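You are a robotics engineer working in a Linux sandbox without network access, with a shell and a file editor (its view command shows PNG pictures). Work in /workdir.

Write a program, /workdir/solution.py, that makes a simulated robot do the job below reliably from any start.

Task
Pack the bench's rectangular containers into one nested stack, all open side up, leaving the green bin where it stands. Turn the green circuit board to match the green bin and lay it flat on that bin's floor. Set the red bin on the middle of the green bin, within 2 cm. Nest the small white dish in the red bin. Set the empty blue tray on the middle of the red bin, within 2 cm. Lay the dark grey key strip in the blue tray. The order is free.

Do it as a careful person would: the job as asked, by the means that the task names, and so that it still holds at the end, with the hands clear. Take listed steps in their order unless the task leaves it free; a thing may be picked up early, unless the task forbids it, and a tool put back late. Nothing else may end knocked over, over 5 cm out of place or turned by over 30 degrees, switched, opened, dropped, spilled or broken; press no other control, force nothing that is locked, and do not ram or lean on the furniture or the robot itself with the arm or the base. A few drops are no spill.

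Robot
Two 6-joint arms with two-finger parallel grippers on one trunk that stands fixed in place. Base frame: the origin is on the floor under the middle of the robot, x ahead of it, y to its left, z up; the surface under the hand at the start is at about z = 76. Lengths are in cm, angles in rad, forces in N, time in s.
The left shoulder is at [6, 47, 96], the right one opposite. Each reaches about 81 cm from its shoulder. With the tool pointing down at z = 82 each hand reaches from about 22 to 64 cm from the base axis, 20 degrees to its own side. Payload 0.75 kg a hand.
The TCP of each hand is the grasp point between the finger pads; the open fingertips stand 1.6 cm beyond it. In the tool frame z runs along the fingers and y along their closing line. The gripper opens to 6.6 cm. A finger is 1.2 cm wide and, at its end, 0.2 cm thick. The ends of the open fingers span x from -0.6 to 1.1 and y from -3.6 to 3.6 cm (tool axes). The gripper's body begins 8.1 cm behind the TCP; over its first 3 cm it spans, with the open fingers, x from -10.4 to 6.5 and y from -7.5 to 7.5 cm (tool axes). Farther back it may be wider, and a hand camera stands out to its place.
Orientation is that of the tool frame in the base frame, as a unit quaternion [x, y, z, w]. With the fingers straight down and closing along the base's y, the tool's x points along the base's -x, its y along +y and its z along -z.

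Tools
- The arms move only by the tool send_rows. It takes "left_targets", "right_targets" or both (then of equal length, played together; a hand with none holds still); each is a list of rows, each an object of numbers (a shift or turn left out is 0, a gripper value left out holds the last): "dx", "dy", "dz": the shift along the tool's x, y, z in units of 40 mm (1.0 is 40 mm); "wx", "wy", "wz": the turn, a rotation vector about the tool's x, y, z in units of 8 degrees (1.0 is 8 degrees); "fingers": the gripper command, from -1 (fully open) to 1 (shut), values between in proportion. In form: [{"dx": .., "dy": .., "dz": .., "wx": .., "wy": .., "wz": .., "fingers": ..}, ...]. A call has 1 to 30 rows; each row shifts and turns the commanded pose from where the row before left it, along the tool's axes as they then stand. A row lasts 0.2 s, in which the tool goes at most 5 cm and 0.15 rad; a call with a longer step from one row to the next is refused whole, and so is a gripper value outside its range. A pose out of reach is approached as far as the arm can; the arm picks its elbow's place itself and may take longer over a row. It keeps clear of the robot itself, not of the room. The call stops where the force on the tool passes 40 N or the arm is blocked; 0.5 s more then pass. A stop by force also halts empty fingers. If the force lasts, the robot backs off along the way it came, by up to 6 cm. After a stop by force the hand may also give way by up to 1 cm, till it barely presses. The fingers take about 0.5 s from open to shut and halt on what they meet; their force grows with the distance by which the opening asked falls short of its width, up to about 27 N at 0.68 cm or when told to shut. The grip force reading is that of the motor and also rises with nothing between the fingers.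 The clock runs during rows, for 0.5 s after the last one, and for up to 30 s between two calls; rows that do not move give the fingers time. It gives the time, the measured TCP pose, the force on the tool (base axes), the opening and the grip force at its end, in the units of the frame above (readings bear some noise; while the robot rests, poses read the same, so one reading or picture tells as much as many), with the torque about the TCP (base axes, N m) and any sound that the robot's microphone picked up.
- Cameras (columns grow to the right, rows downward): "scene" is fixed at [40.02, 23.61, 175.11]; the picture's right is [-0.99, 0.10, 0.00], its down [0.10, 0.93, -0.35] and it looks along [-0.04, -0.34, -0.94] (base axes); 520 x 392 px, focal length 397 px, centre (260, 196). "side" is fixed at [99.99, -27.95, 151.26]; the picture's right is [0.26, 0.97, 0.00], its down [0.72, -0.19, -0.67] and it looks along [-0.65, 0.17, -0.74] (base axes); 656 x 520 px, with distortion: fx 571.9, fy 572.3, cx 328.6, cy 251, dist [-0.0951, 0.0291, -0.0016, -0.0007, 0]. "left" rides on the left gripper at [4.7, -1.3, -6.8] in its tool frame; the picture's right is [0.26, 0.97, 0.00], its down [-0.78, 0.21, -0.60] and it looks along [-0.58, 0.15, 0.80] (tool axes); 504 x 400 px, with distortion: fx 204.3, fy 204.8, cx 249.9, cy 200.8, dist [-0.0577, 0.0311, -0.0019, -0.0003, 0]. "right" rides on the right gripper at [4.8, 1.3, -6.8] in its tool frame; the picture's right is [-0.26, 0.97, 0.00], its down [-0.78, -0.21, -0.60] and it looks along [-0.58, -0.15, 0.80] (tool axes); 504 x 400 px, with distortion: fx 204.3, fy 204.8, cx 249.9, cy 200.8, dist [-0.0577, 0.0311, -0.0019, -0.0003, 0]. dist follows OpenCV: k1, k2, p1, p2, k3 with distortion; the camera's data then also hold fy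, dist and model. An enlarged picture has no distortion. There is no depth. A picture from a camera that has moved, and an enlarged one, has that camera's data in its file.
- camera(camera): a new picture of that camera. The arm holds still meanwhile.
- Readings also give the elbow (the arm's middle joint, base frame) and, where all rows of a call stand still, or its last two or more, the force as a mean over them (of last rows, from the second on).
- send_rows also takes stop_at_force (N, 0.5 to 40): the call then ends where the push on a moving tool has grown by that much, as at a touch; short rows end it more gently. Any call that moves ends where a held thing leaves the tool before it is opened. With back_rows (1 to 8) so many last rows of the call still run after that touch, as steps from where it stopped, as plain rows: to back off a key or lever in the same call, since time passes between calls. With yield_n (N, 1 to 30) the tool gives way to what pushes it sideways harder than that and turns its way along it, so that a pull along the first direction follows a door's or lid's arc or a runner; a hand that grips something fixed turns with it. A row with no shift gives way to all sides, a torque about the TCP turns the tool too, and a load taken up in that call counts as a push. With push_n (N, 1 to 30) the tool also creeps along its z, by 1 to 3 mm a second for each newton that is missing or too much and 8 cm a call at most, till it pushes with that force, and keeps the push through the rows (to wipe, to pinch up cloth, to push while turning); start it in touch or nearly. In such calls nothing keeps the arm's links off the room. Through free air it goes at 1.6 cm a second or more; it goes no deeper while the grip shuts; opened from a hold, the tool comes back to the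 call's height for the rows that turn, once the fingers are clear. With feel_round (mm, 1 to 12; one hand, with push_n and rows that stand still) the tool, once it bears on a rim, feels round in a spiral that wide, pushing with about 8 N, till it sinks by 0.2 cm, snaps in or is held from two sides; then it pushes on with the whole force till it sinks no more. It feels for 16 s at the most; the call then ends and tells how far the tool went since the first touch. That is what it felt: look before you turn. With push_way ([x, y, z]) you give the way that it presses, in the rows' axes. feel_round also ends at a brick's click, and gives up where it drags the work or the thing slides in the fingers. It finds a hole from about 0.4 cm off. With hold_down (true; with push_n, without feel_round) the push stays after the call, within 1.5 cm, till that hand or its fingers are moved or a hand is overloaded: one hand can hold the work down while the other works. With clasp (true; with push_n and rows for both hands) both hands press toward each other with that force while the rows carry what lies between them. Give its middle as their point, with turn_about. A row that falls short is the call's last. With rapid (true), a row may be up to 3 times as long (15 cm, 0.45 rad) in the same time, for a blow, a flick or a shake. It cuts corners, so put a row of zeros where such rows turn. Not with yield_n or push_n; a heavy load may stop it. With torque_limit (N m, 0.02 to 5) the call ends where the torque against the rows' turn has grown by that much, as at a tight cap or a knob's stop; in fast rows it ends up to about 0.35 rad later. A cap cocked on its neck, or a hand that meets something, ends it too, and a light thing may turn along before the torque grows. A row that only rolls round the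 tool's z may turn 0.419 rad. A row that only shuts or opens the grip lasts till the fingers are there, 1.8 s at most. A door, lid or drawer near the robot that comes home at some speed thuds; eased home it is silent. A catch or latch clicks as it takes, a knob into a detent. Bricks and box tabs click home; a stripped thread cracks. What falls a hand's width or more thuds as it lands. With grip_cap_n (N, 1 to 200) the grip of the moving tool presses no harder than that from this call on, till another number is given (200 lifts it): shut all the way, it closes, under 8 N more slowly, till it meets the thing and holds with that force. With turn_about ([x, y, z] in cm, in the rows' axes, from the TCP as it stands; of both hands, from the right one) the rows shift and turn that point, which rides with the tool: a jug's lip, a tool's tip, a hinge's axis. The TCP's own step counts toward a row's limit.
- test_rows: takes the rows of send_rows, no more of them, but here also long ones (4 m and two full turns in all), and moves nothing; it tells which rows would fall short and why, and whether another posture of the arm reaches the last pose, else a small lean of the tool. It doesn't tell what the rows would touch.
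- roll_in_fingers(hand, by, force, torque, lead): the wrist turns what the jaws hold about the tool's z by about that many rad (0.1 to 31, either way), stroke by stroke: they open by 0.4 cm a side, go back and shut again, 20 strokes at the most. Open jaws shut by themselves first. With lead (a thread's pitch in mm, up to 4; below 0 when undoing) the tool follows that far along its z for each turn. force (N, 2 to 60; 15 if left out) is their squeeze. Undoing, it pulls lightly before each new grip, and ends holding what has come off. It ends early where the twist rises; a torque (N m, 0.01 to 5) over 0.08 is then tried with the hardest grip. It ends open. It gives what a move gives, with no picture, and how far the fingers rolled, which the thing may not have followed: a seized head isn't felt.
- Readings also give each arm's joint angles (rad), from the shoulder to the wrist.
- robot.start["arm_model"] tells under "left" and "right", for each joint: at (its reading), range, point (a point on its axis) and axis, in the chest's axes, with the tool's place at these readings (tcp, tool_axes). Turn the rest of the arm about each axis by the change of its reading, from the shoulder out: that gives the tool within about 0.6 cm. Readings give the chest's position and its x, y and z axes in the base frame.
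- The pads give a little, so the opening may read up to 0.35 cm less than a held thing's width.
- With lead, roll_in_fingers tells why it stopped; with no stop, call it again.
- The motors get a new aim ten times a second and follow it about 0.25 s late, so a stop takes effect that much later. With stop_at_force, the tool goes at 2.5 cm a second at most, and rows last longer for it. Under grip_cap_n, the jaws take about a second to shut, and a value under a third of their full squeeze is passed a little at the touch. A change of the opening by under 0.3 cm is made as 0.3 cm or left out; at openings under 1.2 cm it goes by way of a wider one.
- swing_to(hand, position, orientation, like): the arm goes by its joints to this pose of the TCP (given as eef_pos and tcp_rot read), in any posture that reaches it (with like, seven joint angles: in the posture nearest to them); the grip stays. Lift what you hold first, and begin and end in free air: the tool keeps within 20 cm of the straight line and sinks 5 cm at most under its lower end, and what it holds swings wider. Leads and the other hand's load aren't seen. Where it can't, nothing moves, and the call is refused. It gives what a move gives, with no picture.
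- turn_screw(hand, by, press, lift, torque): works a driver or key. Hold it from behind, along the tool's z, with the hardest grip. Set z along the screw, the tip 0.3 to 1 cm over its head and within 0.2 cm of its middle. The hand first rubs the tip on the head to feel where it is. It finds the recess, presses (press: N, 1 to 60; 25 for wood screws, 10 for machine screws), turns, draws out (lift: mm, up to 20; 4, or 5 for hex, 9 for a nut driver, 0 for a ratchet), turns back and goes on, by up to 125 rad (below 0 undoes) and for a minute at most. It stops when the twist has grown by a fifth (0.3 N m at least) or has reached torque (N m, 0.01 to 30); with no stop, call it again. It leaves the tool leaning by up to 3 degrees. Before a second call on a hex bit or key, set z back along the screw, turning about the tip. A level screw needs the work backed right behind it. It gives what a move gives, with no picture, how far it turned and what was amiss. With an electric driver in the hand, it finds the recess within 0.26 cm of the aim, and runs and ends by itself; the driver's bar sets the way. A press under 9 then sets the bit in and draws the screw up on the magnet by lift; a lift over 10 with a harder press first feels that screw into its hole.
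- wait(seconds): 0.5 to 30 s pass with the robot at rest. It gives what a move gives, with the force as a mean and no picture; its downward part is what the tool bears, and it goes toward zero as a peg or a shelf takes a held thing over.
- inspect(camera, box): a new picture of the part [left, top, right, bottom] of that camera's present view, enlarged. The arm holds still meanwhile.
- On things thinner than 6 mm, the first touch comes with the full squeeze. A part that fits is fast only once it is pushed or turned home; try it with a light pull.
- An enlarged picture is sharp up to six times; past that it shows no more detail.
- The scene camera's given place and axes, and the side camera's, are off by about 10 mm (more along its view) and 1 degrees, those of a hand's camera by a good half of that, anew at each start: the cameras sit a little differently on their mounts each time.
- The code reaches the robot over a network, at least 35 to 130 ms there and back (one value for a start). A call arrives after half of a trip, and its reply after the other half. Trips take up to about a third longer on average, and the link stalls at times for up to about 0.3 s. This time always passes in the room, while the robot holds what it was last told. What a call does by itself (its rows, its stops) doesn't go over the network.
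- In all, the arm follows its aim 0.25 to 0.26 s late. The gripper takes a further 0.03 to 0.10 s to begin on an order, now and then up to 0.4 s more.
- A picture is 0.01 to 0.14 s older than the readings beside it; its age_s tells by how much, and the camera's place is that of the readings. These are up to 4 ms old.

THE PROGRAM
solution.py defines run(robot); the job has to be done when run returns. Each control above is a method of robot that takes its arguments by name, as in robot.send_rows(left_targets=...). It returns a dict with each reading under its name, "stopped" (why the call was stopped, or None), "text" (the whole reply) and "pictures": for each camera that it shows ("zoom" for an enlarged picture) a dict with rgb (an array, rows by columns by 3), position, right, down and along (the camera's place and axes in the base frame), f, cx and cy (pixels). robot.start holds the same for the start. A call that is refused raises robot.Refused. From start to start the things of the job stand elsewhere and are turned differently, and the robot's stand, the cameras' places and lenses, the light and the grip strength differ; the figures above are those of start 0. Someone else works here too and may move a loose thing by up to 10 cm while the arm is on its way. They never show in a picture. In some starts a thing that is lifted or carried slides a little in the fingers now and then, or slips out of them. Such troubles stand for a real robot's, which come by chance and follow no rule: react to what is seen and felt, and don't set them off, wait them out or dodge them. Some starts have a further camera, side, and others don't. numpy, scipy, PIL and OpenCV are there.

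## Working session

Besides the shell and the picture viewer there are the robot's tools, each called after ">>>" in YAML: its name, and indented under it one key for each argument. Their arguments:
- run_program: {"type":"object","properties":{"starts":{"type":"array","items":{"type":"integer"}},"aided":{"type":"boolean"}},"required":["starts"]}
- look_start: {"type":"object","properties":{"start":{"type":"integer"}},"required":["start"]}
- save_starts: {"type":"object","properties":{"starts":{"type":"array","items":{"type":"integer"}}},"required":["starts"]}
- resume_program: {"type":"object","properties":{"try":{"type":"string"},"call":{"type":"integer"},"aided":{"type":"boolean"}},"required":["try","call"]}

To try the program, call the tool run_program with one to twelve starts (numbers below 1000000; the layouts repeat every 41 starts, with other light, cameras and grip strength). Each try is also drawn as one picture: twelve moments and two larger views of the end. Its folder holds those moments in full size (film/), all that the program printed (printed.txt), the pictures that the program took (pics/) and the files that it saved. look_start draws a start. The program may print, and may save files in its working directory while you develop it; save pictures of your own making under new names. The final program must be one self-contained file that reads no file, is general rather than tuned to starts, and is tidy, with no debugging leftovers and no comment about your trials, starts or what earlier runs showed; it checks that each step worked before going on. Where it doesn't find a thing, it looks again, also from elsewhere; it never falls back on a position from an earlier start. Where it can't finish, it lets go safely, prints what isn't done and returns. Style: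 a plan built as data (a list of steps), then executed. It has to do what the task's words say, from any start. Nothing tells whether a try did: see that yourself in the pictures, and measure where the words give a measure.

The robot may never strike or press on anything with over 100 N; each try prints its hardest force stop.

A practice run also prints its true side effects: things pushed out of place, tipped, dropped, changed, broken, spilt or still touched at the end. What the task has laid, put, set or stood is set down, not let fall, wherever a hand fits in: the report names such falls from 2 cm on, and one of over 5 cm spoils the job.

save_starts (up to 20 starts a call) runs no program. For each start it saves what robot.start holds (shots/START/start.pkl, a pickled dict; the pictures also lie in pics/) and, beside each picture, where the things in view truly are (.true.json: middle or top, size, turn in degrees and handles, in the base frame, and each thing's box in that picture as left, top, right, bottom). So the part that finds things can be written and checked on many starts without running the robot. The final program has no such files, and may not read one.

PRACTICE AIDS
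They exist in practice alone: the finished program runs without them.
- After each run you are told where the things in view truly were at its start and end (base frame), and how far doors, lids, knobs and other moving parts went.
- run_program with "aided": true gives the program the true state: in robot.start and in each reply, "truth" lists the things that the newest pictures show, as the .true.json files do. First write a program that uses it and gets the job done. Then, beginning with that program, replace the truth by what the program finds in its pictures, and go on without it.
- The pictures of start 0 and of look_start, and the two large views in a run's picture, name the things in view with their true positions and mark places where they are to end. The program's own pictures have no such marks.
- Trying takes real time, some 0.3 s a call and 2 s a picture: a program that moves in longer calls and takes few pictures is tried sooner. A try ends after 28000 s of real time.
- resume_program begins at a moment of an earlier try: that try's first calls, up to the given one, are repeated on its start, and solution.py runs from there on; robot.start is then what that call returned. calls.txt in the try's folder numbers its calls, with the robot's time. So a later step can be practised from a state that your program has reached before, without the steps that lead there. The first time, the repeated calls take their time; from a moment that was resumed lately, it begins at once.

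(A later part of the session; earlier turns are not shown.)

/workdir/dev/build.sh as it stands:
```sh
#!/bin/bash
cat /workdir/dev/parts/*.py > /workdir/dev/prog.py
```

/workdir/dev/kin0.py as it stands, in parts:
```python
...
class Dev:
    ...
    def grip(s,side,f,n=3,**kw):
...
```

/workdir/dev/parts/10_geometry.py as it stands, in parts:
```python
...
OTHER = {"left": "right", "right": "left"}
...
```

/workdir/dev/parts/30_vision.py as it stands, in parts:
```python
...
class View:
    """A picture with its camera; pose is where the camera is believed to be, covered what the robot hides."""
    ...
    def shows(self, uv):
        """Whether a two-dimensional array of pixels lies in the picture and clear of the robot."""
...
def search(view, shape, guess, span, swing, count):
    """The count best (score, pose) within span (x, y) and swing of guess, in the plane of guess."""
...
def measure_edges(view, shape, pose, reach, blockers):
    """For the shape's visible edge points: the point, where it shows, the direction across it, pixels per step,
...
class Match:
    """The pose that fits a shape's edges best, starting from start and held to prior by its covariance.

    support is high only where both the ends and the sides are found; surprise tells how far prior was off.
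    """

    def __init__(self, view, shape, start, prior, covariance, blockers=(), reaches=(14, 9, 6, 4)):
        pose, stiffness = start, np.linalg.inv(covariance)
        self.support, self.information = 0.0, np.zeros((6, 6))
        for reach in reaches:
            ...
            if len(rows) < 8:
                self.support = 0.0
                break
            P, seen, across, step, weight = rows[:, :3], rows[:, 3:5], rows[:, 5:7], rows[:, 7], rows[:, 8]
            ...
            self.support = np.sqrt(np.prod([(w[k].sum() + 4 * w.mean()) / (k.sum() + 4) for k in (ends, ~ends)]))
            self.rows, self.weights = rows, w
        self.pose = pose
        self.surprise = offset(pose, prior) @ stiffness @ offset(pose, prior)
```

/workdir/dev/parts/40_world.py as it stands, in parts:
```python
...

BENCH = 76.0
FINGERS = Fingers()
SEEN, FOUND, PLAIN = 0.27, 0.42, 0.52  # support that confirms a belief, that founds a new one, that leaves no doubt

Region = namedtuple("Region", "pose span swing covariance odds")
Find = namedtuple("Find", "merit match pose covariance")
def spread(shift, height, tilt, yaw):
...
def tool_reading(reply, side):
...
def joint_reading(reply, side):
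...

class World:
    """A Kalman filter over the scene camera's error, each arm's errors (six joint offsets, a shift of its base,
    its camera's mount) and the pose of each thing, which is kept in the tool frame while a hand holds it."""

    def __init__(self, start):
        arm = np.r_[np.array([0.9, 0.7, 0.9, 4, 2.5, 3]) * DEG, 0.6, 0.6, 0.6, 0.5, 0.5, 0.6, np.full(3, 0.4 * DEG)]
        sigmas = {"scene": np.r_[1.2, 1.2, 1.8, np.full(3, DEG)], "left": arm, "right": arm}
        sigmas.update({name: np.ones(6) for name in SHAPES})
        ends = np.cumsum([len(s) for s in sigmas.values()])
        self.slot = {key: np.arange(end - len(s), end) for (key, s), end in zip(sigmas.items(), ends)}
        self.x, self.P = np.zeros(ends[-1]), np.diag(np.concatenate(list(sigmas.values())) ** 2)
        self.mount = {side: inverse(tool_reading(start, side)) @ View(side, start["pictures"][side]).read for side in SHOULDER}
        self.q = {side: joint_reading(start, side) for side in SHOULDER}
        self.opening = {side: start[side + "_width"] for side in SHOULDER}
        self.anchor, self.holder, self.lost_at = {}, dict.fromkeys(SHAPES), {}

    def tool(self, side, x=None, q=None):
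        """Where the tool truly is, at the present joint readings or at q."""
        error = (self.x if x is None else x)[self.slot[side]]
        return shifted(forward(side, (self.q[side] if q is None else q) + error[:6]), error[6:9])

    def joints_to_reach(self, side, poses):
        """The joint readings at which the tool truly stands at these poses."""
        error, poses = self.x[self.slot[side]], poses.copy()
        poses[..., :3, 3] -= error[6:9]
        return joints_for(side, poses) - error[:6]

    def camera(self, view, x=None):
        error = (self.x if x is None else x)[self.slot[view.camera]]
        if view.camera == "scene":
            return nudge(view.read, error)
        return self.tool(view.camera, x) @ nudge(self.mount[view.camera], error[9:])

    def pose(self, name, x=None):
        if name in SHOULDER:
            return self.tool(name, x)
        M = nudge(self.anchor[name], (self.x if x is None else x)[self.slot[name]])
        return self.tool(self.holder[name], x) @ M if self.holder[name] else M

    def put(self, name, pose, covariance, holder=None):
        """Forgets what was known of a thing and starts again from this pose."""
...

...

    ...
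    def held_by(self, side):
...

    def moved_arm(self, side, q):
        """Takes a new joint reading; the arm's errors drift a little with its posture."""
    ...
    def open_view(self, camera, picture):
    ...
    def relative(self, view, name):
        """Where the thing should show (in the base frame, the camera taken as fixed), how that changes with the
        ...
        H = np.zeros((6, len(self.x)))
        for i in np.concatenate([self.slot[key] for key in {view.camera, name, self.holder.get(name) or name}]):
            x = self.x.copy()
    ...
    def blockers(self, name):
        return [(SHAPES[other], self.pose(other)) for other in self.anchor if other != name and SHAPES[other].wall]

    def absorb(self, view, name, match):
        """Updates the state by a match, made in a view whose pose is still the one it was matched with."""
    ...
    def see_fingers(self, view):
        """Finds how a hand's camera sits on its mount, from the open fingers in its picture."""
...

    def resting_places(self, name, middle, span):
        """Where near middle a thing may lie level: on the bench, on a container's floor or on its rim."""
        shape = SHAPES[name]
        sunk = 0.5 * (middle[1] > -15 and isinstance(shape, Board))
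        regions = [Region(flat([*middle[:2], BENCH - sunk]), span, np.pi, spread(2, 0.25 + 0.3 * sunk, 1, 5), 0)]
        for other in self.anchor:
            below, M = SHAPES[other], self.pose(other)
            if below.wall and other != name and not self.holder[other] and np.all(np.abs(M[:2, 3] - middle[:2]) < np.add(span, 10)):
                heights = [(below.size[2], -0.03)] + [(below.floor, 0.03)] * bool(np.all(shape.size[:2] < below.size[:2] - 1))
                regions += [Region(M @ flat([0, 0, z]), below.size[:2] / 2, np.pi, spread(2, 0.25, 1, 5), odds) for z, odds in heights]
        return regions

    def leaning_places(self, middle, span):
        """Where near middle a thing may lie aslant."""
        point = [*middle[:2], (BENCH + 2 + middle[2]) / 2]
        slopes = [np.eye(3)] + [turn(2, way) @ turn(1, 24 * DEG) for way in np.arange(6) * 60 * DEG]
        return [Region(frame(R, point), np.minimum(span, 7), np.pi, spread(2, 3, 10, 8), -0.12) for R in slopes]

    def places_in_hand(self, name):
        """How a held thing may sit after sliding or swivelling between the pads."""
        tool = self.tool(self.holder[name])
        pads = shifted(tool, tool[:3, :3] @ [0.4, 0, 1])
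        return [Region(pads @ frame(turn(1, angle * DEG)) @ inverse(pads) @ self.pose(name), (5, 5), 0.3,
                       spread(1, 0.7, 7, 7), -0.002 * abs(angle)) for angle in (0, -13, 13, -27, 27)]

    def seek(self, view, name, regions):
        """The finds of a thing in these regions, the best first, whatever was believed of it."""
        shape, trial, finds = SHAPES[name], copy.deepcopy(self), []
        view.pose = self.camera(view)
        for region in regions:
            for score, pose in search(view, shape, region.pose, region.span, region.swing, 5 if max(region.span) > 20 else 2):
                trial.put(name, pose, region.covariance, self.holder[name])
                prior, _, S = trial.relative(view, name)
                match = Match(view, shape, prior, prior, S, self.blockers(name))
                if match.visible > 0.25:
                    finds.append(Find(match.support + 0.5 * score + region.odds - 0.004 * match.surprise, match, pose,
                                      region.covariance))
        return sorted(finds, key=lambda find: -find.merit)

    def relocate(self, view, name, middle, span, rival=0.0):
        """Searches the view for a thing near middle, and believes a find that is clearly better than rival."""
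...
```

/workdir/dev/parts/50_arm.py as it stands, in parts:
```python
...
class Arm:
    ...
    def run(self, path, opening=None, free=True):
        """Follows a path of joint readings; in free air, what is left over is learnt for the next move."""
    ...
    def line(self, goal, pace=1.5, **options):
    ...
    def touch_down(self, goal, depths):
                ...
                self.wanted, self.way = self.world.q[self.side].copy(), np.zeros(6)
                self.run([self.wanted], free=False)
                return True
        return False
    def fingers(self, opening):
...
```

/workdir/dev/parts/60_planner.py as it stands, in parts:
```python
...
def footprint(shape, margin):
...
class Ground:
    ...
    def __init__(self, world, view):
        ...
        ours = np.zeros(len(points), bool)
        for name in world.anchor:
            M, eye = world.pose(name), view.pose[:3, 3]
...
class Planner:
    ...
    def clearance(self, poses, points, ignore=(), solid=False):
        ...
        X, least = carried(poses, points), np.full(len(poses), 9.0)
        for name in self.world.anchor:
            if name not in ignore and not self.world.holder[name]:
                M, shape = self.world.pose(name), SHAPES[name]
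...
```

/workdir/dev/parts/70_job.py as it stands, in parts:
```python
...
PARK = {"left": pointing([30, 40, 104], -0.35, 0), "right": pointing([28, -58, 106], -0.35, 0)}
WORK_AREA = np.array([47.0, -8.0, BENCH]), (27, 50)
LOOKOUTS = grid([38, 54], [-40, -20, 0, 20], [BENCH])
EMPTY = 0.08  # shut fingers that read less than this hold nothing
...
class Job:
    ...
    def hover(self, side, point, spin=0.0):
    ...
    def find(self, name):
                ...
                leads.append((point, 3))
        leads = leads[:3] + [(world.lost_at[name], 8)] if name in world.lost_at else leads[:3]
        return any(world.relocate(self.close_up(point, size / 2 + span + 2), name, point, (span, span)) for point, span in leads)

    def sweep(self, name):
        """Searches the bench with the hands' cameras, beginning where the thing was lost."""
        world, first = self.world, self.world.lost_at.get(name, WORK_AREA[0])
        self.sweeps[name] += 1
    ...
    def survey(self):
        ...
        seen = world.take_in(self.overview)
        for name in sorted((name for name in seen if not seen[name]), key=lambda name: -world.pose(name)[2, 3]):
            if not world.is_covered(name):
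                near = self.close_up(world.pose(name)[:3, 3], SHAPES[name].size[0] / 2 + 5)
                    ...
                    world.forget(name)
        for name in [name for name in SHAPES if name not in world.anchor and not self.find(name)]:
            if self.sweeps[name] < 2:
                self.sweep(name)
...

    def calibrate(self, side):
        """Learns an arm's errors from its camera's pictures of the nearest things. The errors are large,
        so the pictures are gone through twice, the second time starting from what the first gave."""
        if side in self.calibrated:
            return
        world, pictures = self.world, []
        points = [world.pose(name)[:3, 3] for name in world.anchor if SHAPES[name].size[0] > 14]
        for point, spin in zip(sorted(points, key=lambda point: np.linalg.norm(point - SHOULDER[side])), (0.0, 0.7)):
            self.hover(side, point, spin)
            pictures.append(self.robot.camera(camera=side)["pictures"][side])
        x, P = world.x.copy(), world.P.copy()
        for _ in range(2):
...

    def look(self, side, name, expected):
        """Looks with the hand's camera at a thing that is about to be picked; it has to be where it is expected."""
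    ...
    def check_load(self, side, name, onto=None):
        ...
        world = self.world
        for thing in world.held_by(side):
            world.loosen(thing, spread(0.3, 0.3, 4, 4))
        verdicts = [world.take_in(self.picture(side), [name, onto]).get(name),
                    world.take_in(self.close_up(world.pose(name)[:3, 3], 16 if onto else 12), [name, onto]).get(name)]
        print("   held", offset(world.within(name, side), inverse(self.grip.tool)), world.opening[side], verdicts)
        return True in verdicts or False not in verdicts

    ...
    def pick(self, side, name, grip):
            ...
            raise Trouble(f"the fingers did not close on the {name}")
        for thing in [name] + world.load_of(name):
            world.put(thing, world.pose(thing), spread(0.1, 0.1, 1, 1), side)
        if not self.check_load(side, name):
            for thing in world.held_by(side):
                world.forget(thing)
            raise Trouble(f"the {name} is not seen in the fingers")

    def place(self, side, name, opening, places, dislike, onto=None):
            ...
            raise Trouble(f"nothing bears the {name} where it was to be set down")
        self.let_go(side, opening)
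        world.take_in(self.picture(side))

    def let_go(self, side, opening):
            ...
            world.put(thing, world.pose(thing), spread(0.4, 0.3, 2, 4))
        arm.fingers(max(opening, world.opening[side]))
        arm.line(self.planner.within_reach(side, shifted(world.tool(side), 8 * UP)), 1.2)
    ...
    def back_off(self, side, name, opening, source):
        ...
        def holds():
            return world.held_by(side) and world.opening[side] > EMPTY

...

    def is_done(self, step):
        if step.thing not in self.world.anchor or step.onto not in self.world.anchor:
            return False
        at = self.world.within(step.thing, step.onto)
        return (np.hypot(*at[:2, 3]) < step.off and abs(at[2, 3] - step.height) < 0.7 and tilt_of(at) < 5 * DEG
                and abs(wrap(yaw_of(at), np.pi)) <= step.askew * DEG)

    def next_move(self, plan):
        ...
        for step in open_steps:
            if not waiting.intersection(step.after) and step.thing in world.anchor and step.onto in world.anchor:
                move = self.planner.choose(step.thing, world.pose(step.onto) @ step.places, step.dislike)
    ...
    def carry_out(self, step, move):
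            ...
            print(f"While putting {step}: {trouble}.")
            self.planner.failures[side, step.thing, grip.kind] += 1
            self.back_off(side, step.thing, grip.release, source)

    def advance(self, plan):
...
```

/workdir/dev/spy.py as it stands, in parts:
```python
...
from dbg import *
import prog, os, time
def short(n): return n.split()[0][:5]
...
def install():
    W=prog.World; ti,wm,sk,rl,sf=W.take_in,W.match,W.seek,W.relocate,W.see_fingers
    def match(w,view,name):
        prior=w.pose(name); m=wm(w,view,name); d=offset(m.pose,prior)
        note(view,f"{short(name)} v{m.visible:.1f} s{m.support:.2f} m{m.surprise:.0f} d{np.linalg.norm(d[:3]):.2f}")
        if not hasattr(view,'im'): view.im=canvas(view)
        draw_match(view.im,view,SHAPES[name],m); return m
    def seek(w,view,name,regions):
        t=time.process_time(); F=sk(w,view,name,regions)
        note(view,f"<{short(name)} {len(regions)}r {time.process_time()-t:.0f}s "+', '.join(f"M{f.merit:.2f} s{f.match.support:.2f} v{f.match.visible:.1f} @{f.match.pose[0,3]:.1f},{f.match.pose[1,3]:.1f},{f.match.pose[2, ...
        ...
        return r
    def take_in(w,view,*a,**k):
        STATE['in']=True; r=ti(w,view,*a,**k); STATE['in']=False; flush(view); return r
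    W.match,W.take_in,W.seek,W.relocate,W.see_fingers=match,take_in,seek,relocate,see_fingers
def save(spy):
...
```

View /workdir/viz/t.png

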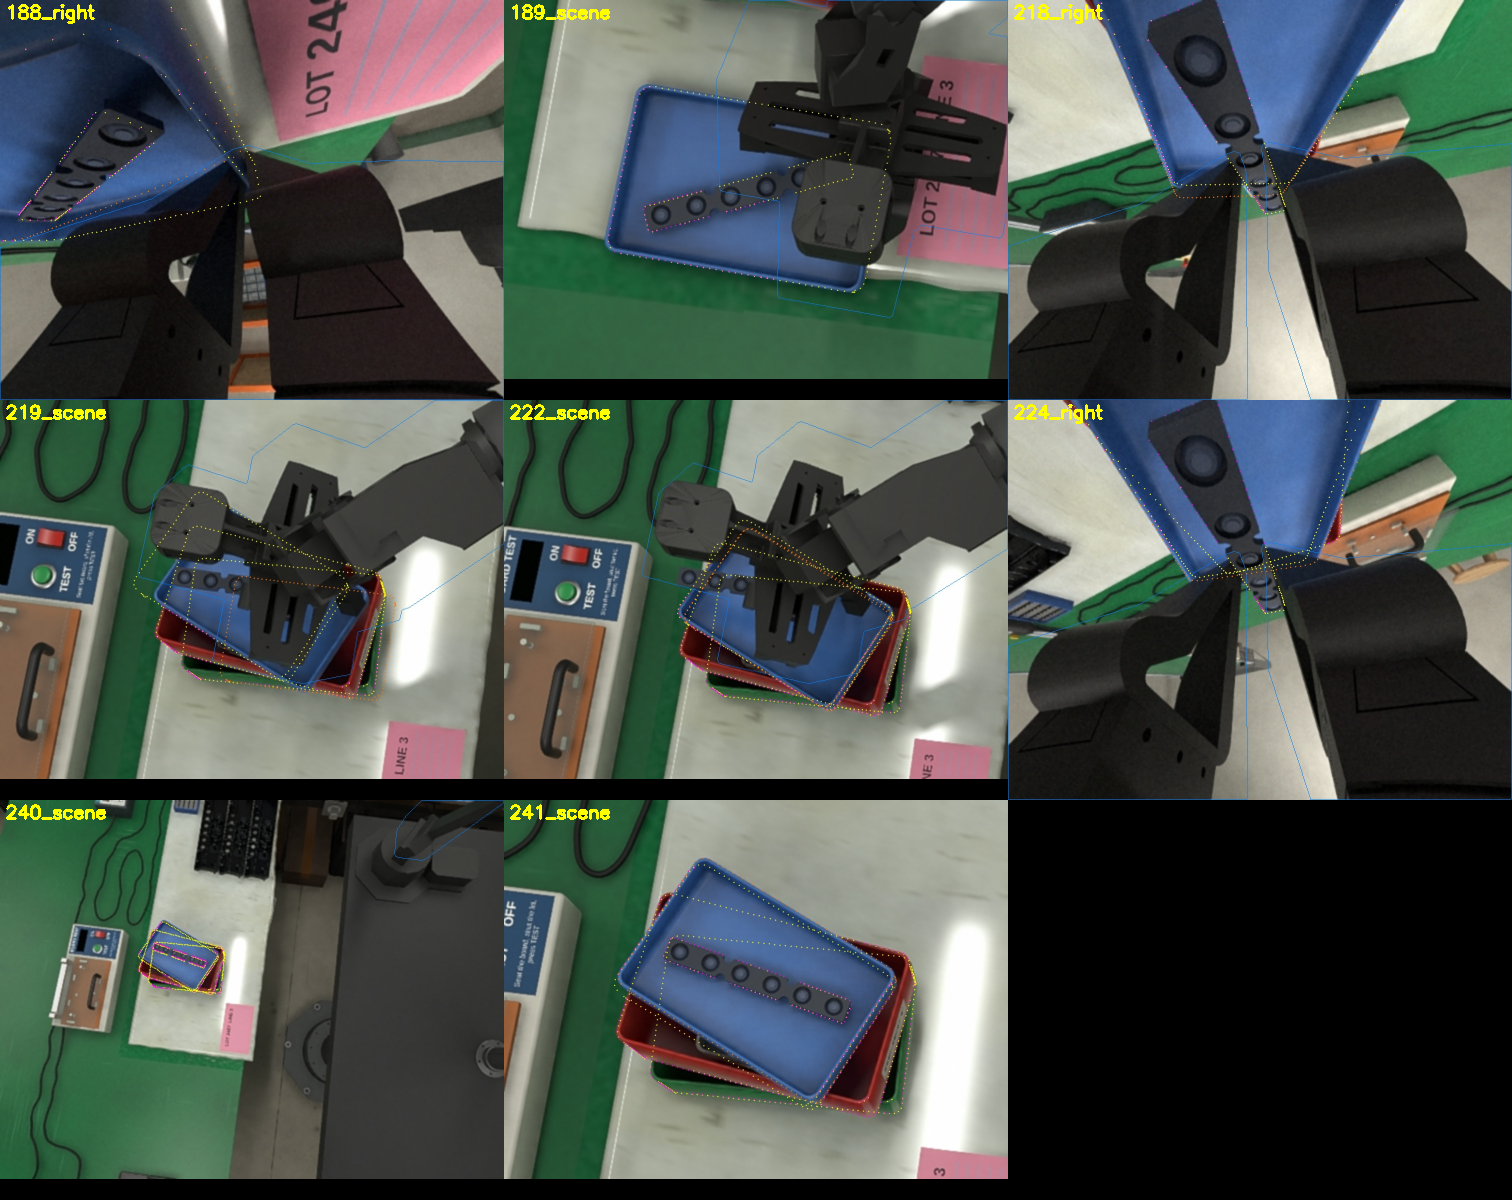

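```bash
cd /workdir/dev; rm -rf parts_v2; cp -r parts parts_v2; python - <<'EOF'
import re
def sub(path, old, new, count=1):
    s=open(path).read(); assert s.count(old)>=1, (path, old)
    if count==1: assert s.count(old)==1, (path, old, s.count(old))
    open(path,'w').write(s.replace(old,new))
V='parts/30_vision.py'; W='parts/40_world.py'; P='parts/60_planner.py'; J='parts/70_job.py'; A='parts/50_arm.py'
# --- vision: proof
sub(V,'''    support is high only where both the ends and the sides are found; surprise tells how far prior was off.
''','''    support is high where the ends and the sides that are in view are found, proof only if enough of both is in view;
    surprise tells how far prior was off.
''')
sub(V,"self.support, self.information = 0.0, np.zeros((6, 6))","self.information = np.zeros((6, 6))")
sub(V,"""                self.support = 0.0
                break""","""                self.support = self.proof = 0.0
                break""")
sub(V,"""            self.rows, self.weights = rows, w
""","""            self.proof = np.sqrt(np.prod([w[k].sum() / max(k.sum(), 0.09 * len(w) / self.visible) for k in (ends, ~ends)]))
            self.rows, self.weights = rows, w
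""")
s=open(W).read()
a=s.index('class World:'); b=s.index('    def moved_arm')
s=s[:a]+'''class World:
    """A Kalman filter over the scene camera's error, each arm's errors (six joint offsets, a shift of its base,
    its camera's mount) and the pose of each thing, which is kept in the frame of the hand or container that bears it."""

    def __init__(self, start):
        sigmas = {"scene": SCENE_ERRORS, "left": ARM_ERRORS, "right": ARM_ERRORS, **{name: np.ones(6) for name in SHAPES}}
        ends = np.cumsum([len(s) for s in sigmas.values()])
        self.slot = {key: np.arange(end - len(s), end) for (key, s), end in zip(sigmas.items(), ends)}
        self.x, self.P = np.zeros(ends[-1]), np.diag(np.concatenate(list(sigmas.values())) ** 2)
        self.mount = {side: inverse(tool_reading(start, side)) @ View(side, start["pictures"][side]).read for side in SHOULDER}
        self.q = {side: joint_reading(start, side) for side in SHOULDER}
        self.opening = {side: start[side + "_width"] for side in SHOULDER}
        self.anchor, self.bearer, self.lost = dict.fromkeys(SHAPES, flat(WORK_AREA[0])), {}, set(SHAPES)

    def tool(self, side, x=None, q=None):
        """Where the tool truly is, at the present joint readings or at q."""
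        error = (self.x if x is None else x)[self.slot[side]]
        return shifted(forward(side, (self.q[side] if q is None else q) + error[:6]), error[6:9])

    def joints_to_reach(self, side, poses):
        """The joint readings at which the tool truly stands at these poses."""
        error, poses = self.x[self.slot[side]], poses.copy()
        poses[..., :3, 3] -= error[6:9]
        return joints_for(side, poses) - error[:6]

    def camera(self, view, x=None):
        error = (self.x if x is None else x)[self.slot[view.camera]]
        if view.camera == "scene":
            return nudge(view.read, error)
        return self.tool(view.camera, x) @ nudge(self.mount[view.camera], error[9:])

    def pose(self, name, x=None):
        """The pose of a thing or a hand; for a lost thing, where it was last believed to be."""
        if name not in SHAPES:
            return self.tool(name, x) if name else np.eye(4)
        return self.pose(self.bearer.get(name), x) @ nudge(self.anchor[name], (self.x if x is None else x)[self.slot[name]])

    def within(self, name, container):
        return inverse(self.pose(container)) @ self.pose(name)

    def chain(self, name):
        """The thing, what bears it, what bears that, and so on."""
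        return [name] + self.chain(self.bearer.get(name)) if name else []

    @property
    def known(self):
        return [name for name in SHAPES if self.lost.isdisjoint(self.chain(name))]

    @property
    def standing(self):
        return [name for name in self.known if self.chain(name)[-1] not in SHOULDER]

    def load_of(self, bearer):
        return [name for name in self.known if bearer in self.chain(name)[1:]]

    def is_covered(self, name):
        return any(SHAPES[other].wall and at[2] > 3 and np.hypot(*at[:2]) < 6
                   for other in self.standing for at in [self.within(other, name)[:3, 3]])

    def container_under(self, name, pose):
        """The container that a thing at this pose lies in or on, if any."""
        for other in sorted(self.standing, key=lambda other: -self.pose(other)[2, 3]):
            size, at = SHAPES[other].size, apply(inverse(self.pose(other)), pose[:3, 3])
            fits = at[2] > (-0.5 if SHAPES[name].size[0] < size[0] - 2 else 1.5)
            if SHAPES[other].wall and fits and np.all(np.abs(at[:2]) < size[:2] / 2) and name not in self.chain(other):
                return other
        return None

    def put(self, name, pose, covariance, hand=None):
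        """Drops what was known of a thing and starts again from this pose."""
        k = self.slot[name]
        self.x[k], self.P[k], self.P[:, k] = 0, 0, 0
        self.loosen(name, covariance)
        self.bearer[name] = hand or self.container_under(name, pose)
        self.anchor[name] = inverse(self.pose(self.bearer[name])) @ pose
        self.lost.discard(name)

    def loosen(self, key, covariance):
        k = self.slot[key]
        self.P[np.ix_(k, k)] += covariance

    def forget(self, name):
        self.put(name, self.pose(name), np.eye(6))
        self.lost.add(name)

'''+s[b:]
open(W,'w').write(s)
sub(W,'''BENCH = 76.0
''','''BENCH = 76.0
WORK_AREA = np.array([47.0, -8.0, BENCH]), (27, 50)
SCENE_ERRORS = np.r_[1.2, 1.2, 1.8, np.full(3, DEG)]
ARM_ERRORS = np.r_[np.array([0.9, 0.7, 0.9, 4, 2.5, 3]) * DEG, 0.6, 0.6, 0.6, 0.5, 0.5, 0.6, np.full(3, 0.4 * DEG)]
''')
sub(W,"{view.camera, name, self.holder.get(name) or name}","{view.camera, *self.chain(name)}")
sub(W,"for other in self.anchor if other != name and SHAPES[other].wall]","for other in self.known if other != name and SHAPES[other].wall]")
s=open(W).read()
a=s.index('\n    def resting_places')
s=s[:a]+'''    def resting_places(self, name, middle, span):
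        """Where near middle a thing may lie level: on the bench, on a container's floor or on its free rim."""
        shape = SHAPES[name]
        sunk = 0.5 * (middle[1] > -15 and isinstance(shape, Board))
        regions = [Region(flat([*middle[:2], BENCH - sunk]), span, np.pi, spread(2, 0.25 + 0.3 * sunk, 1, 5), 0)]
        for other in self.standing:
            below, M = SHAPES[other], self.pose(other)
            covered = any(SHAPES[top].size[0] > below.size[0] - 3 and SHAPES[top].wall and name not in self.chain(top)
                          for top in self.load_of(other))
            near = np.all(np.abs(M[:2, 3] - middle[:2]) < np.add(span, 10))
            if below.wall and near and not covered and name not in self.chain(other):
                heights = [(below.size[2], -0.03)] + [(below.floor, 0.03)] * bool(np.all(shape.size[:2] < below.size[:2] - 1))
                regions += [Region(M @ flat([0, 0, z]), below.size[:2] / 2, np.pi, spread(2, 0.25, 1, 5), odds) for z, odds in heights]
        return regions

    def leaning_places(self, middle, span):
        """Where near middle a thing may lie aslant."""
        point = [*middle[:2], (BENCH + 2 + middle[2]) / 2]
        slopes = [np.eye(3)] + [turn(2, way) @ turn(1, 24 * DEG) for way in np.arange(6) * 60 * DEG]
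        return [Region(frame(R, point), np.minimum(span, 7), np.pi, spread(2, 3, 10, 8), -0.12) for R in slopes]

    def places_in_hand(self, name, hand):
        """How a held thing may sit after sliding or swivelling between the pads."""
        pads = self.tool(hand) @ frame(p=[0.4, 0, 1])
        return [Region(pads @ frame(turn(1, angle * DEG)) @ inverse(pads) @ self.pose(name), (5, 5), 0.3,
                       spread(1, 0.7, 7, 7), -0.002 * abs(angle)) for angle in (0, -13, 13, -27, 27)]

    def seek(self, view, name, regions, hand=None):
        """The finds of a thing in these regions, the best first, whatever was believed of it."""
        shape, trial, finds = SHAPES[name], copy.deepcopy(self), []
        view.pose = self.camera(view)
        for region in regions:
            for score, pose in search(view, shape, region.pose, region.span, region.swing, 5 if max(region.span) > 20 else 2):
                if shape.period == np.pi and pose[:3, 0] @ self.pose(name)[:3, 0] < 0:
                    pose = pose @ frame(turn(2, np.pi))
                trial.put(name, pose, region.covariance, hand)
                prior, _, S = trial.relative(view, name)
                match = Match(view, shape, prior, prior, S, self.blockers(name))
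                merit = match.proof + 0.1 * match.visible + 0.5 * score + region.odds - 0.004 * match.surprise
                if match.visible > 0.25:
                    finds.append(Find(merit, match, pose, region.covariance))
        return sorted(finds, key=lambda find: -find.merit)

    def relocate(self, view, name, middle, span, rival=0.0):
        """Searches the view for a thing near middle, and believes a find that is clearly better than rival."""
        hand = self.bearer[name] if self.bearer.get(name) in SHOULDER else None
        finds = self.seek(view, name, self.places_in_hand(name, hand) if hand else self.resting_places(name, middle, span), hand)
        if not hand and rival < SEEN and not (finds and finds[0].match.proof > FOUND + 0.05):
            finds = finds[:1] + self.seek(view, name, self.leaning_places(middle, span))[:1]
        best = max(finds, key=lambda find: find.merit, default=None)
        if best is None or best.match.proof < max(FOUND, rival + 0.15):
            return False
        self.put(name, best.pose, best.covariance, hand)
        self.absorb(view, name, best.match)
        return True

    def in_sight(self, view):
        """The known things that should show in the view, the plainest first."""
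        shown = {name: measure_edges(view, SHAPES[name], self.pose(name), 2, self.blockers(name))[1] for name in self.known}
        return sorted((name for name in shown if shown[name] > 0.12), key=lambda name: -shown[name] * SHAPES[name].size[1])

    def take_in(self, view, watch=()):
        """Updates the beliefs by all that the view shows. For each thing that should show: its support, or 0.
        The things in watch are searched for nearby if they do not show plainly where they were."""
        if view.camera in SHOULDER and self.opening[view.camera] > FULL_OPENING - 0.1:
            self.see_fingers(view)
        seen = {}
        for name in self.in_sight(view):
            match = self.match(view, name)
            seen[name] = match.support * (match.surprise < 30)
            if name in watch and seen[name] < PLAIN and self.relocate(view, name, self.pose(name)[:3, 3], (12, 12), seen[name]):
                seen[name] = FOUND
            elif seen[name] > SEEN:
                self.absorb(view, name, match)
            else:
                seen[name] = 0.0
        return seen

    def calibrate(self, side, pictures):
        """Learns an arm's errors from its camera's pictures of known things. The errors are large and a first match
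        may be wrong, so several are tried as the first, and the outcome that fits everything best is kept."""
        def outcome(errors):
            trial = copy.deepcopy(self)
            trial.x[self.slot[side]] = errors
            return sum(sum(trial.take_in(trial.open_view(side, picture)).values()) for picture in pictures), trial

        seeds = []
        for picture in pictures:
            ready = copy.deepcopy(self)
            view = ready.open_view(side, picture)
            ready.see_fingers(view)
            for name in ready.in_sight(view):
                trial = copy.deepcopy(ready)
                match = trial.match(view, name)
                trial.absorb(view, name, match)
                seeds.append((match.proof * (name != "key strip"), trial.x[self.slot[side]]))
        seeds = [self.x[self.slot[side]]] + [errors for _, errors in sorted(seeds, key=lambda seed: -seed[0])[:3]]
        best = max(map(outcome, seeds), key=lambda result: result[0])
        best = max(best, outcome(best[1].x[self.slot[side]]), key=lambda result: result[0])[1]
        self.x, self.P = best.x, best.P
'''
open(W,'w').write(s)
sub(P,"for name in world.anchor:","for name in world.known:")
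sub(P,"""        for name in self.world.anchor:
            if name not in ignore and not self.world.holder[name]:""","""        for name in self.world.standing:
            if name not in ignore:""")
sub(J,"""WORK_AREA = np.array([47.0, -8.0, BENCH]), (27, 50)
""","")
sub(J,"""        leads = leads[:3] + [(world.lost_at[name], 8)] if name in world.lost_at else leads[:3]
""","""        leads = leads[:3] + [(world.pose(name)[:3, 3], 8)]
""")
sub(J,"self.world.lost_at.get(name, WORK_AREA[0])","self.world.pose(name)[:3, 3]")
sub(J,"""        for name in sorted((name for name in seen if not seen[name]), key=lambda name: -world.pose(name)[2, 3]):
            if not world.is_covered(name):""","""        for name in sorted((name for name in seen if not seen[name]), key=lambda name: -SHAPES[name].size[0]):
            if name in world.known and not world.is_covered(name):""")
sub(J,"""        for name in [name for name in SHAPES if name not in world.anchor and not self.find(name)]:
            if self.sweeps[name] < 2:""","""        for name in [name for name in SHAPES if name not in world.known and not self.find(name)]:
            if name not in world.known and self.sweeps[name] < 2:""")
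s=open(J).read()
a=s.index('    def calibrate'); b=s.index('    def look(')
s=s[:a]+'''    def calibrate(self, side):
        """Before an arm is first used, its camera takes pictures from over the two nearest large things."""
        if side not in self.calibrated:
            points, pictures = [self.world.pose(name)[:3, 3] for name in self.world.known if SHAPES[name].size[0] > 14], []
            for point, spin in zip(sorted(points, key=lambda point: np.linalg.norm(point - SHOULDER[side])), (0.0, 0.7)):
                self.hover(side, point, spin)
                pictures.append(self.robot.camera(camera=side)["pictures"][side])
            self.world.calibrate(side, pictures)
            self.calibrated.add(side)

'''+s[b:]
open(J,'w').write(s)
sub(J,"""        for thing in world.held_by(side):
            world.loosen(thing, spread(0.3, 0.3, 4, 4))
""","""        world.loosen(name, spread(0.3, 0.3, 4, 4))
        for thing in world.load_of(name):
            world.loosen(thing, spread(0.1, 0, 0, 1))
""")
sub(J,"return True in verdicts or False not in verdicts","return any(verdicts) or 0 not in verdicts")
sub(J,"""        for thing in [name] + world.load_of(name):
            world.put(thing, world.pose(thing), spread(0.1, 0.1, 1, 1), side)
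        if not self.check_load(side, name):
            for thing in world.held_by(side):
                world.forget(thing)
""","""        world.put(name, world.pose(name), spread(0.1, 0.1, 1, 1), side)
        if not self.check_load(side, name):
            world.forget(name)
""")
sub(J,"""        self.let_go(side, opening)
        world.take_in(self.picture(side))
""","""        held = world.pose(name)
        world.put(name, flat([*held[:2, 3], targets()[index][2, 3]], yaw_of(held)), spread(0.4, 0.3, 2, 4))
        self.let_go(side, opening)
        world.take_in(self.picture(side))
""")
sub(J,"""        for thing in world.held_by(side):
            world.put(thing, world.pose(thing), spread(0.4, 0.3, 2, 4))
        arm.fingers(max""","""        arm.fingers(max""")
sub(J,"return world.held_by(side) and world.opening[side] > EMPTY","return world.bearer[name] == side and world.opening[side] > EMPTY")
sub(J,"""            for thing in world.held_by(side):
                world.forget(thing)
            self.let_go""","""            if world.bearer[name] == side:
                world.forget(name)
            self.let_go""")
sub(J,"""        if step.thing not in self.world.anchor or step.onto not in self.world.anchor:
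            return False
        at = self.world.within(step.thing, step.onto)
        return (np.hypot(*at[:2, 3]) < step.off and abs(at[2, 3] - step.height) < 0.7 and tilt_of(at) < 5 * DEG
                and abs(wrap(yaw_of(at), np.pi)) <= step.askew * DEG)""","""        at = self.world.within(step.thing, step.onto)
        heights = apply(at, footprint(SHAPES[step.thing], 0))[:, 2] - step.height
        return (self.knows(step) and np.hypot(*at[:2, 3]) < step.off and np.abs(heights).max() < 0.9
                and abs(wrap(yaw_of(at), np.pi)) <= step.askew * DEG)""")
sub(J,"""    def is_done(self, step):""","""    def knows(self, step):
        return {step.thing, step.onto} <= set(self.world.known)

    def is_done(self, step):""")
sub(J,"and step.thing in world.anchor and step.onto in world.anchor:","and self.knows(step):")
sub(J,"""            self.planner.failures[side, step.thing, grip.kind] += 1
""","""            self.planner.failures[side, step.thing, grip.kind] += 1
            self.world.loosen(side, np.diag(0.25 * ARM_ERRORS) ** 2)
""")
sub(A,"""                self.run([self.wanted], free=False)
""","""                self.line(shifted(self.world.tool(self.side), 0.05 * UP), free=False)
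""")
EOF
grep -n "holder\|\.anchor\|held_by\|lost_at\|tilt_of" parts/*.py spy.py; ./build.sh; python -c "import prog"
```

```text
parts/10_geometry.py:66:def tilt_of(M):
parts/40_world.py:40:        self.anchor, self.bearer, self.lost = dict.fromkeys(SHAPES, flat(WORK_AREA[0])), {}, set(SHAPES)
parts/40_world.py:63:        return self.pose(self.bearer.get(name), x) @ nudge(self.anchor[name], (self.x if x is None else x)[self.slot[name]])
parts/40_world.py:102:        self.anchor[name] = inverse(self.pose(self.bearer[name])) @ pose
spy.py:30:        note(view,f"<{short(name)} {len(regions)}r {time.process_time()-t:.0f}s "+', '.join(f"M{f.merit:.2f} s{f.match.support:.2f} v{f.match.visible:.1f} @{f.match.pose[0,3]:.1f},{f.match.pose[1,3]:.1f},{f.match.pose[2,3]:.1f} t{tilt_of(f.match.pose)/DEG:.0f}" for f in F[:2])+'>')
spy.py:36:        outer=STATE.get('in'); STATE['in']=True; old=w.pose(name) if name in w.anchor else None
```

```bash
cd /workdir/dev; sed -i 's/if name in w.anchor else None/if name in w.known else None/; s/M{f.merit:.2f} s{f.match.support:.2f}/M{f.merit:.2f} p{f.match.proof:.2f}/; s/def seek(w,view,name,regions):/def seek(w,view,name,regions,hand=None):/; s/F=sk(w,view,name,regions)/F=sk(w,view,name,regions,hand)/' spy.py
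python - <<'EOF'
s=open('spy.py').read()
s=s.replace("def match(w,view,name):\n","def match(w,view,name):\n        if STATE.get('quiet'): return wm(w,view,name)\n")
s=s.replace("def take_in(w,view,*a,**k):\n","def take_in(w,view,*a,**k):\n        if STATE.get('quiet'): return ti(w,view,*a,**k)\n")
s=s.replace("    W.match,W.take_in,","""    cal=W.calibrate
    def calibrate(w,side,pictures):
        t=time.process_time(); STATE['quiet']=True; cal(w,side,pictures); STATE['quiet']=False
        c=copy.deepcopy(w)
        for p in pictures: c.take_in(c.open_view(side,p))
        print('calibrated',side,'%.0fs'%(time.process_time()-t),w.x[w.slot[side]][:6]/DEG,w.x[w.slot[side]][6:9])
    W.calibrate=calibrate
    W.match,W.take_in,""")
s=s.replace("import prog, os, time","import prog, os, time, copy\ndef tilt_of(M): return np.arccos(np.clip(M[2,2],-1,1))")
open('spy.py','w').write(s)
s=open('parts/10_geometry.py').read()
s=s.replace('''def tilt_of(M):
    return np.arccos(np.clip(M[2, 2], -1, 1))


''','')
open('parts/10_geometry.py','w').write(s)
EOF
./build.sh
cat > t_cal.py <<'EOF'
from replay import *
class Loose(Replay):
    def __getattr__(s,k):
        def call(**kw):
            j=s.i+1
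            if k=='send_rows' and s.L[j][0]!='send_rows': return [e for e in s.L[:j] if e[0]=='send_rows'][-1][2]
            while s.L[j][0]!=k: j+=1
            s.i=j; return s.L[j][2]
        return call
def cases(run):
    R=Loose(run); job=prog.Job(R); job.survey(); out=[]
    for side in SHOULDER:
        idx=[i for i,e in enumerate(R.L) if e[0]=='camera' and e[1]['camera']==side][:2]
        if len(idx)<2: continue
        w=copy.deepcopy(job.world)
        first=min(i for i,e in enumerate(R.L) if e[0]=='camera' and e[1]['camera']!='scene')
        if idx[0]!=first: w.forget('circuit board')
        w.q[OTHER[side]]=joint_reading([e for e in R.L[:idx[0]] if e[0]=='send_rows'][-1][2],OTHER[side])
        out.append((run,side,w,[R.L[i][2]['pictures'][side] for i in idx]))
    return out
def rel(w,side,pics):
    v=w.open_view(side,pics[0]); names=[n for n in w.known]
    return np.array([(inverse(v.pose)@w.pose(n))[:3,3] for n in names])
if __name__=='__main__':
    rng=np.random.default_rng(0)
    for run in sys.argv[1:]:
        for run,side,w,pics in cases(run):
            t=time.process_time(); a=copy.deepcopy(w); a.calibrate(side,pics); t=time.process_time()-t
            c=copy.deepcopy(a); sc=[c.take_in(c.open_view(side,p)) for p in pics]; ref=rel(a,side,pics); errs=[]
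            for k in range(3):
                b=copy.deepcopy(w); b.x[b.slot[side]][:9]; d=rng.normal(size=15)*ARM_ERRORS*0.8; d[9:]=0; b.x[b.slot[side]]+=d
                b.calibrate(side,pics); errs.append(np.linalg.norm(rel(b,side,pics)-ref,axis=1).max())
            print(run,side,'%.0fs'%t,[' '.join(f'{short(n)}{s:.2f}' for n,s in x.items()) for x in sc],np.array(errs),flush=True)
EOF
export OMP_NUM_THREADS=1 OPENBLAS_NUM_THREADS=1
(timeout 560 python t_cal.py 012_start9 012_start7 012_start10 > /tmp/c1.txt 2>&1 &  timeout 560 python t_cal.py 012_start11 012_start22 012_start29 > /tmp/c2.txt 2>&1; wait); cat /tmp/c1.txt /tmp/c2.txt
```

```text
012_start9 left 6s ['blue0.59 circu0.63', 'blue0.69 green0.39 red0.63 key0.80'] [0.03 0.06 0.02]
012_start9 right 7s ['red0.71 green0.00 blue0.68', 'blue0.64 green0.52 red0.52 white0.57 key0.82'] [0.08 0.05 0.05]
012_start7 left 7s ['blue0.68 circu0.72 green0.60 key0.40', 'green0.59 blue0.72 red0.65 white0.74 key0.54'] [0.03 0.02 0.02]
012_start7 right 6s ['green0.48 red0.81 blue0.55', 'blue0.70 green0.51 white0.64 red0.72 key0.73'] [0.03 0.02 0.02]
012_start10 left 5s ['blue0.57', 'blue0.78 green0.45 red0.44 key0.00'] [0.06 0.04 0.12]
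012_start10 right 7s ['red0.66 green0.00 blue0.45', 'red0.42 green0.43 blue0.53'] [0.09 0.08 0.08]
012_start11 left 7s ['green0.54 blue0.60 circu0.50 red0.74', 'green0.56 blue0.67 red0.49 white0.50 key0.45'] [0.03 0.12 0.11]
012_start11 right 6s ['red0.70 green0.55 blue0.66', 'red0.50 green0.65 white0.75 blue0.62'] [0.02 0.07 0.05]
012_start22 left 6s ['blue0.61 circu0.73 green0.81', 'blue0.69 green0.52 red0.61 key0.82'] [0.02 0.02 0.15]
012_start22 right 6s ['red0.76 green0.59 blue0.54', 'blue0.66 green0.65 red0.77 key0.77'] [0.03 0.02 0.03]
012_start29 left 6s ['blue0.58 circu0.64 green0.42 key0.53', 'blue0.67 green0.39 red0.64 key0.58'] [0.02 0.02 0.04]
012_start29 right 6s ['red0.79 green0.39', 'red0.70 blue0.66 green0.57'] [0.06 0.05 0.04]
```

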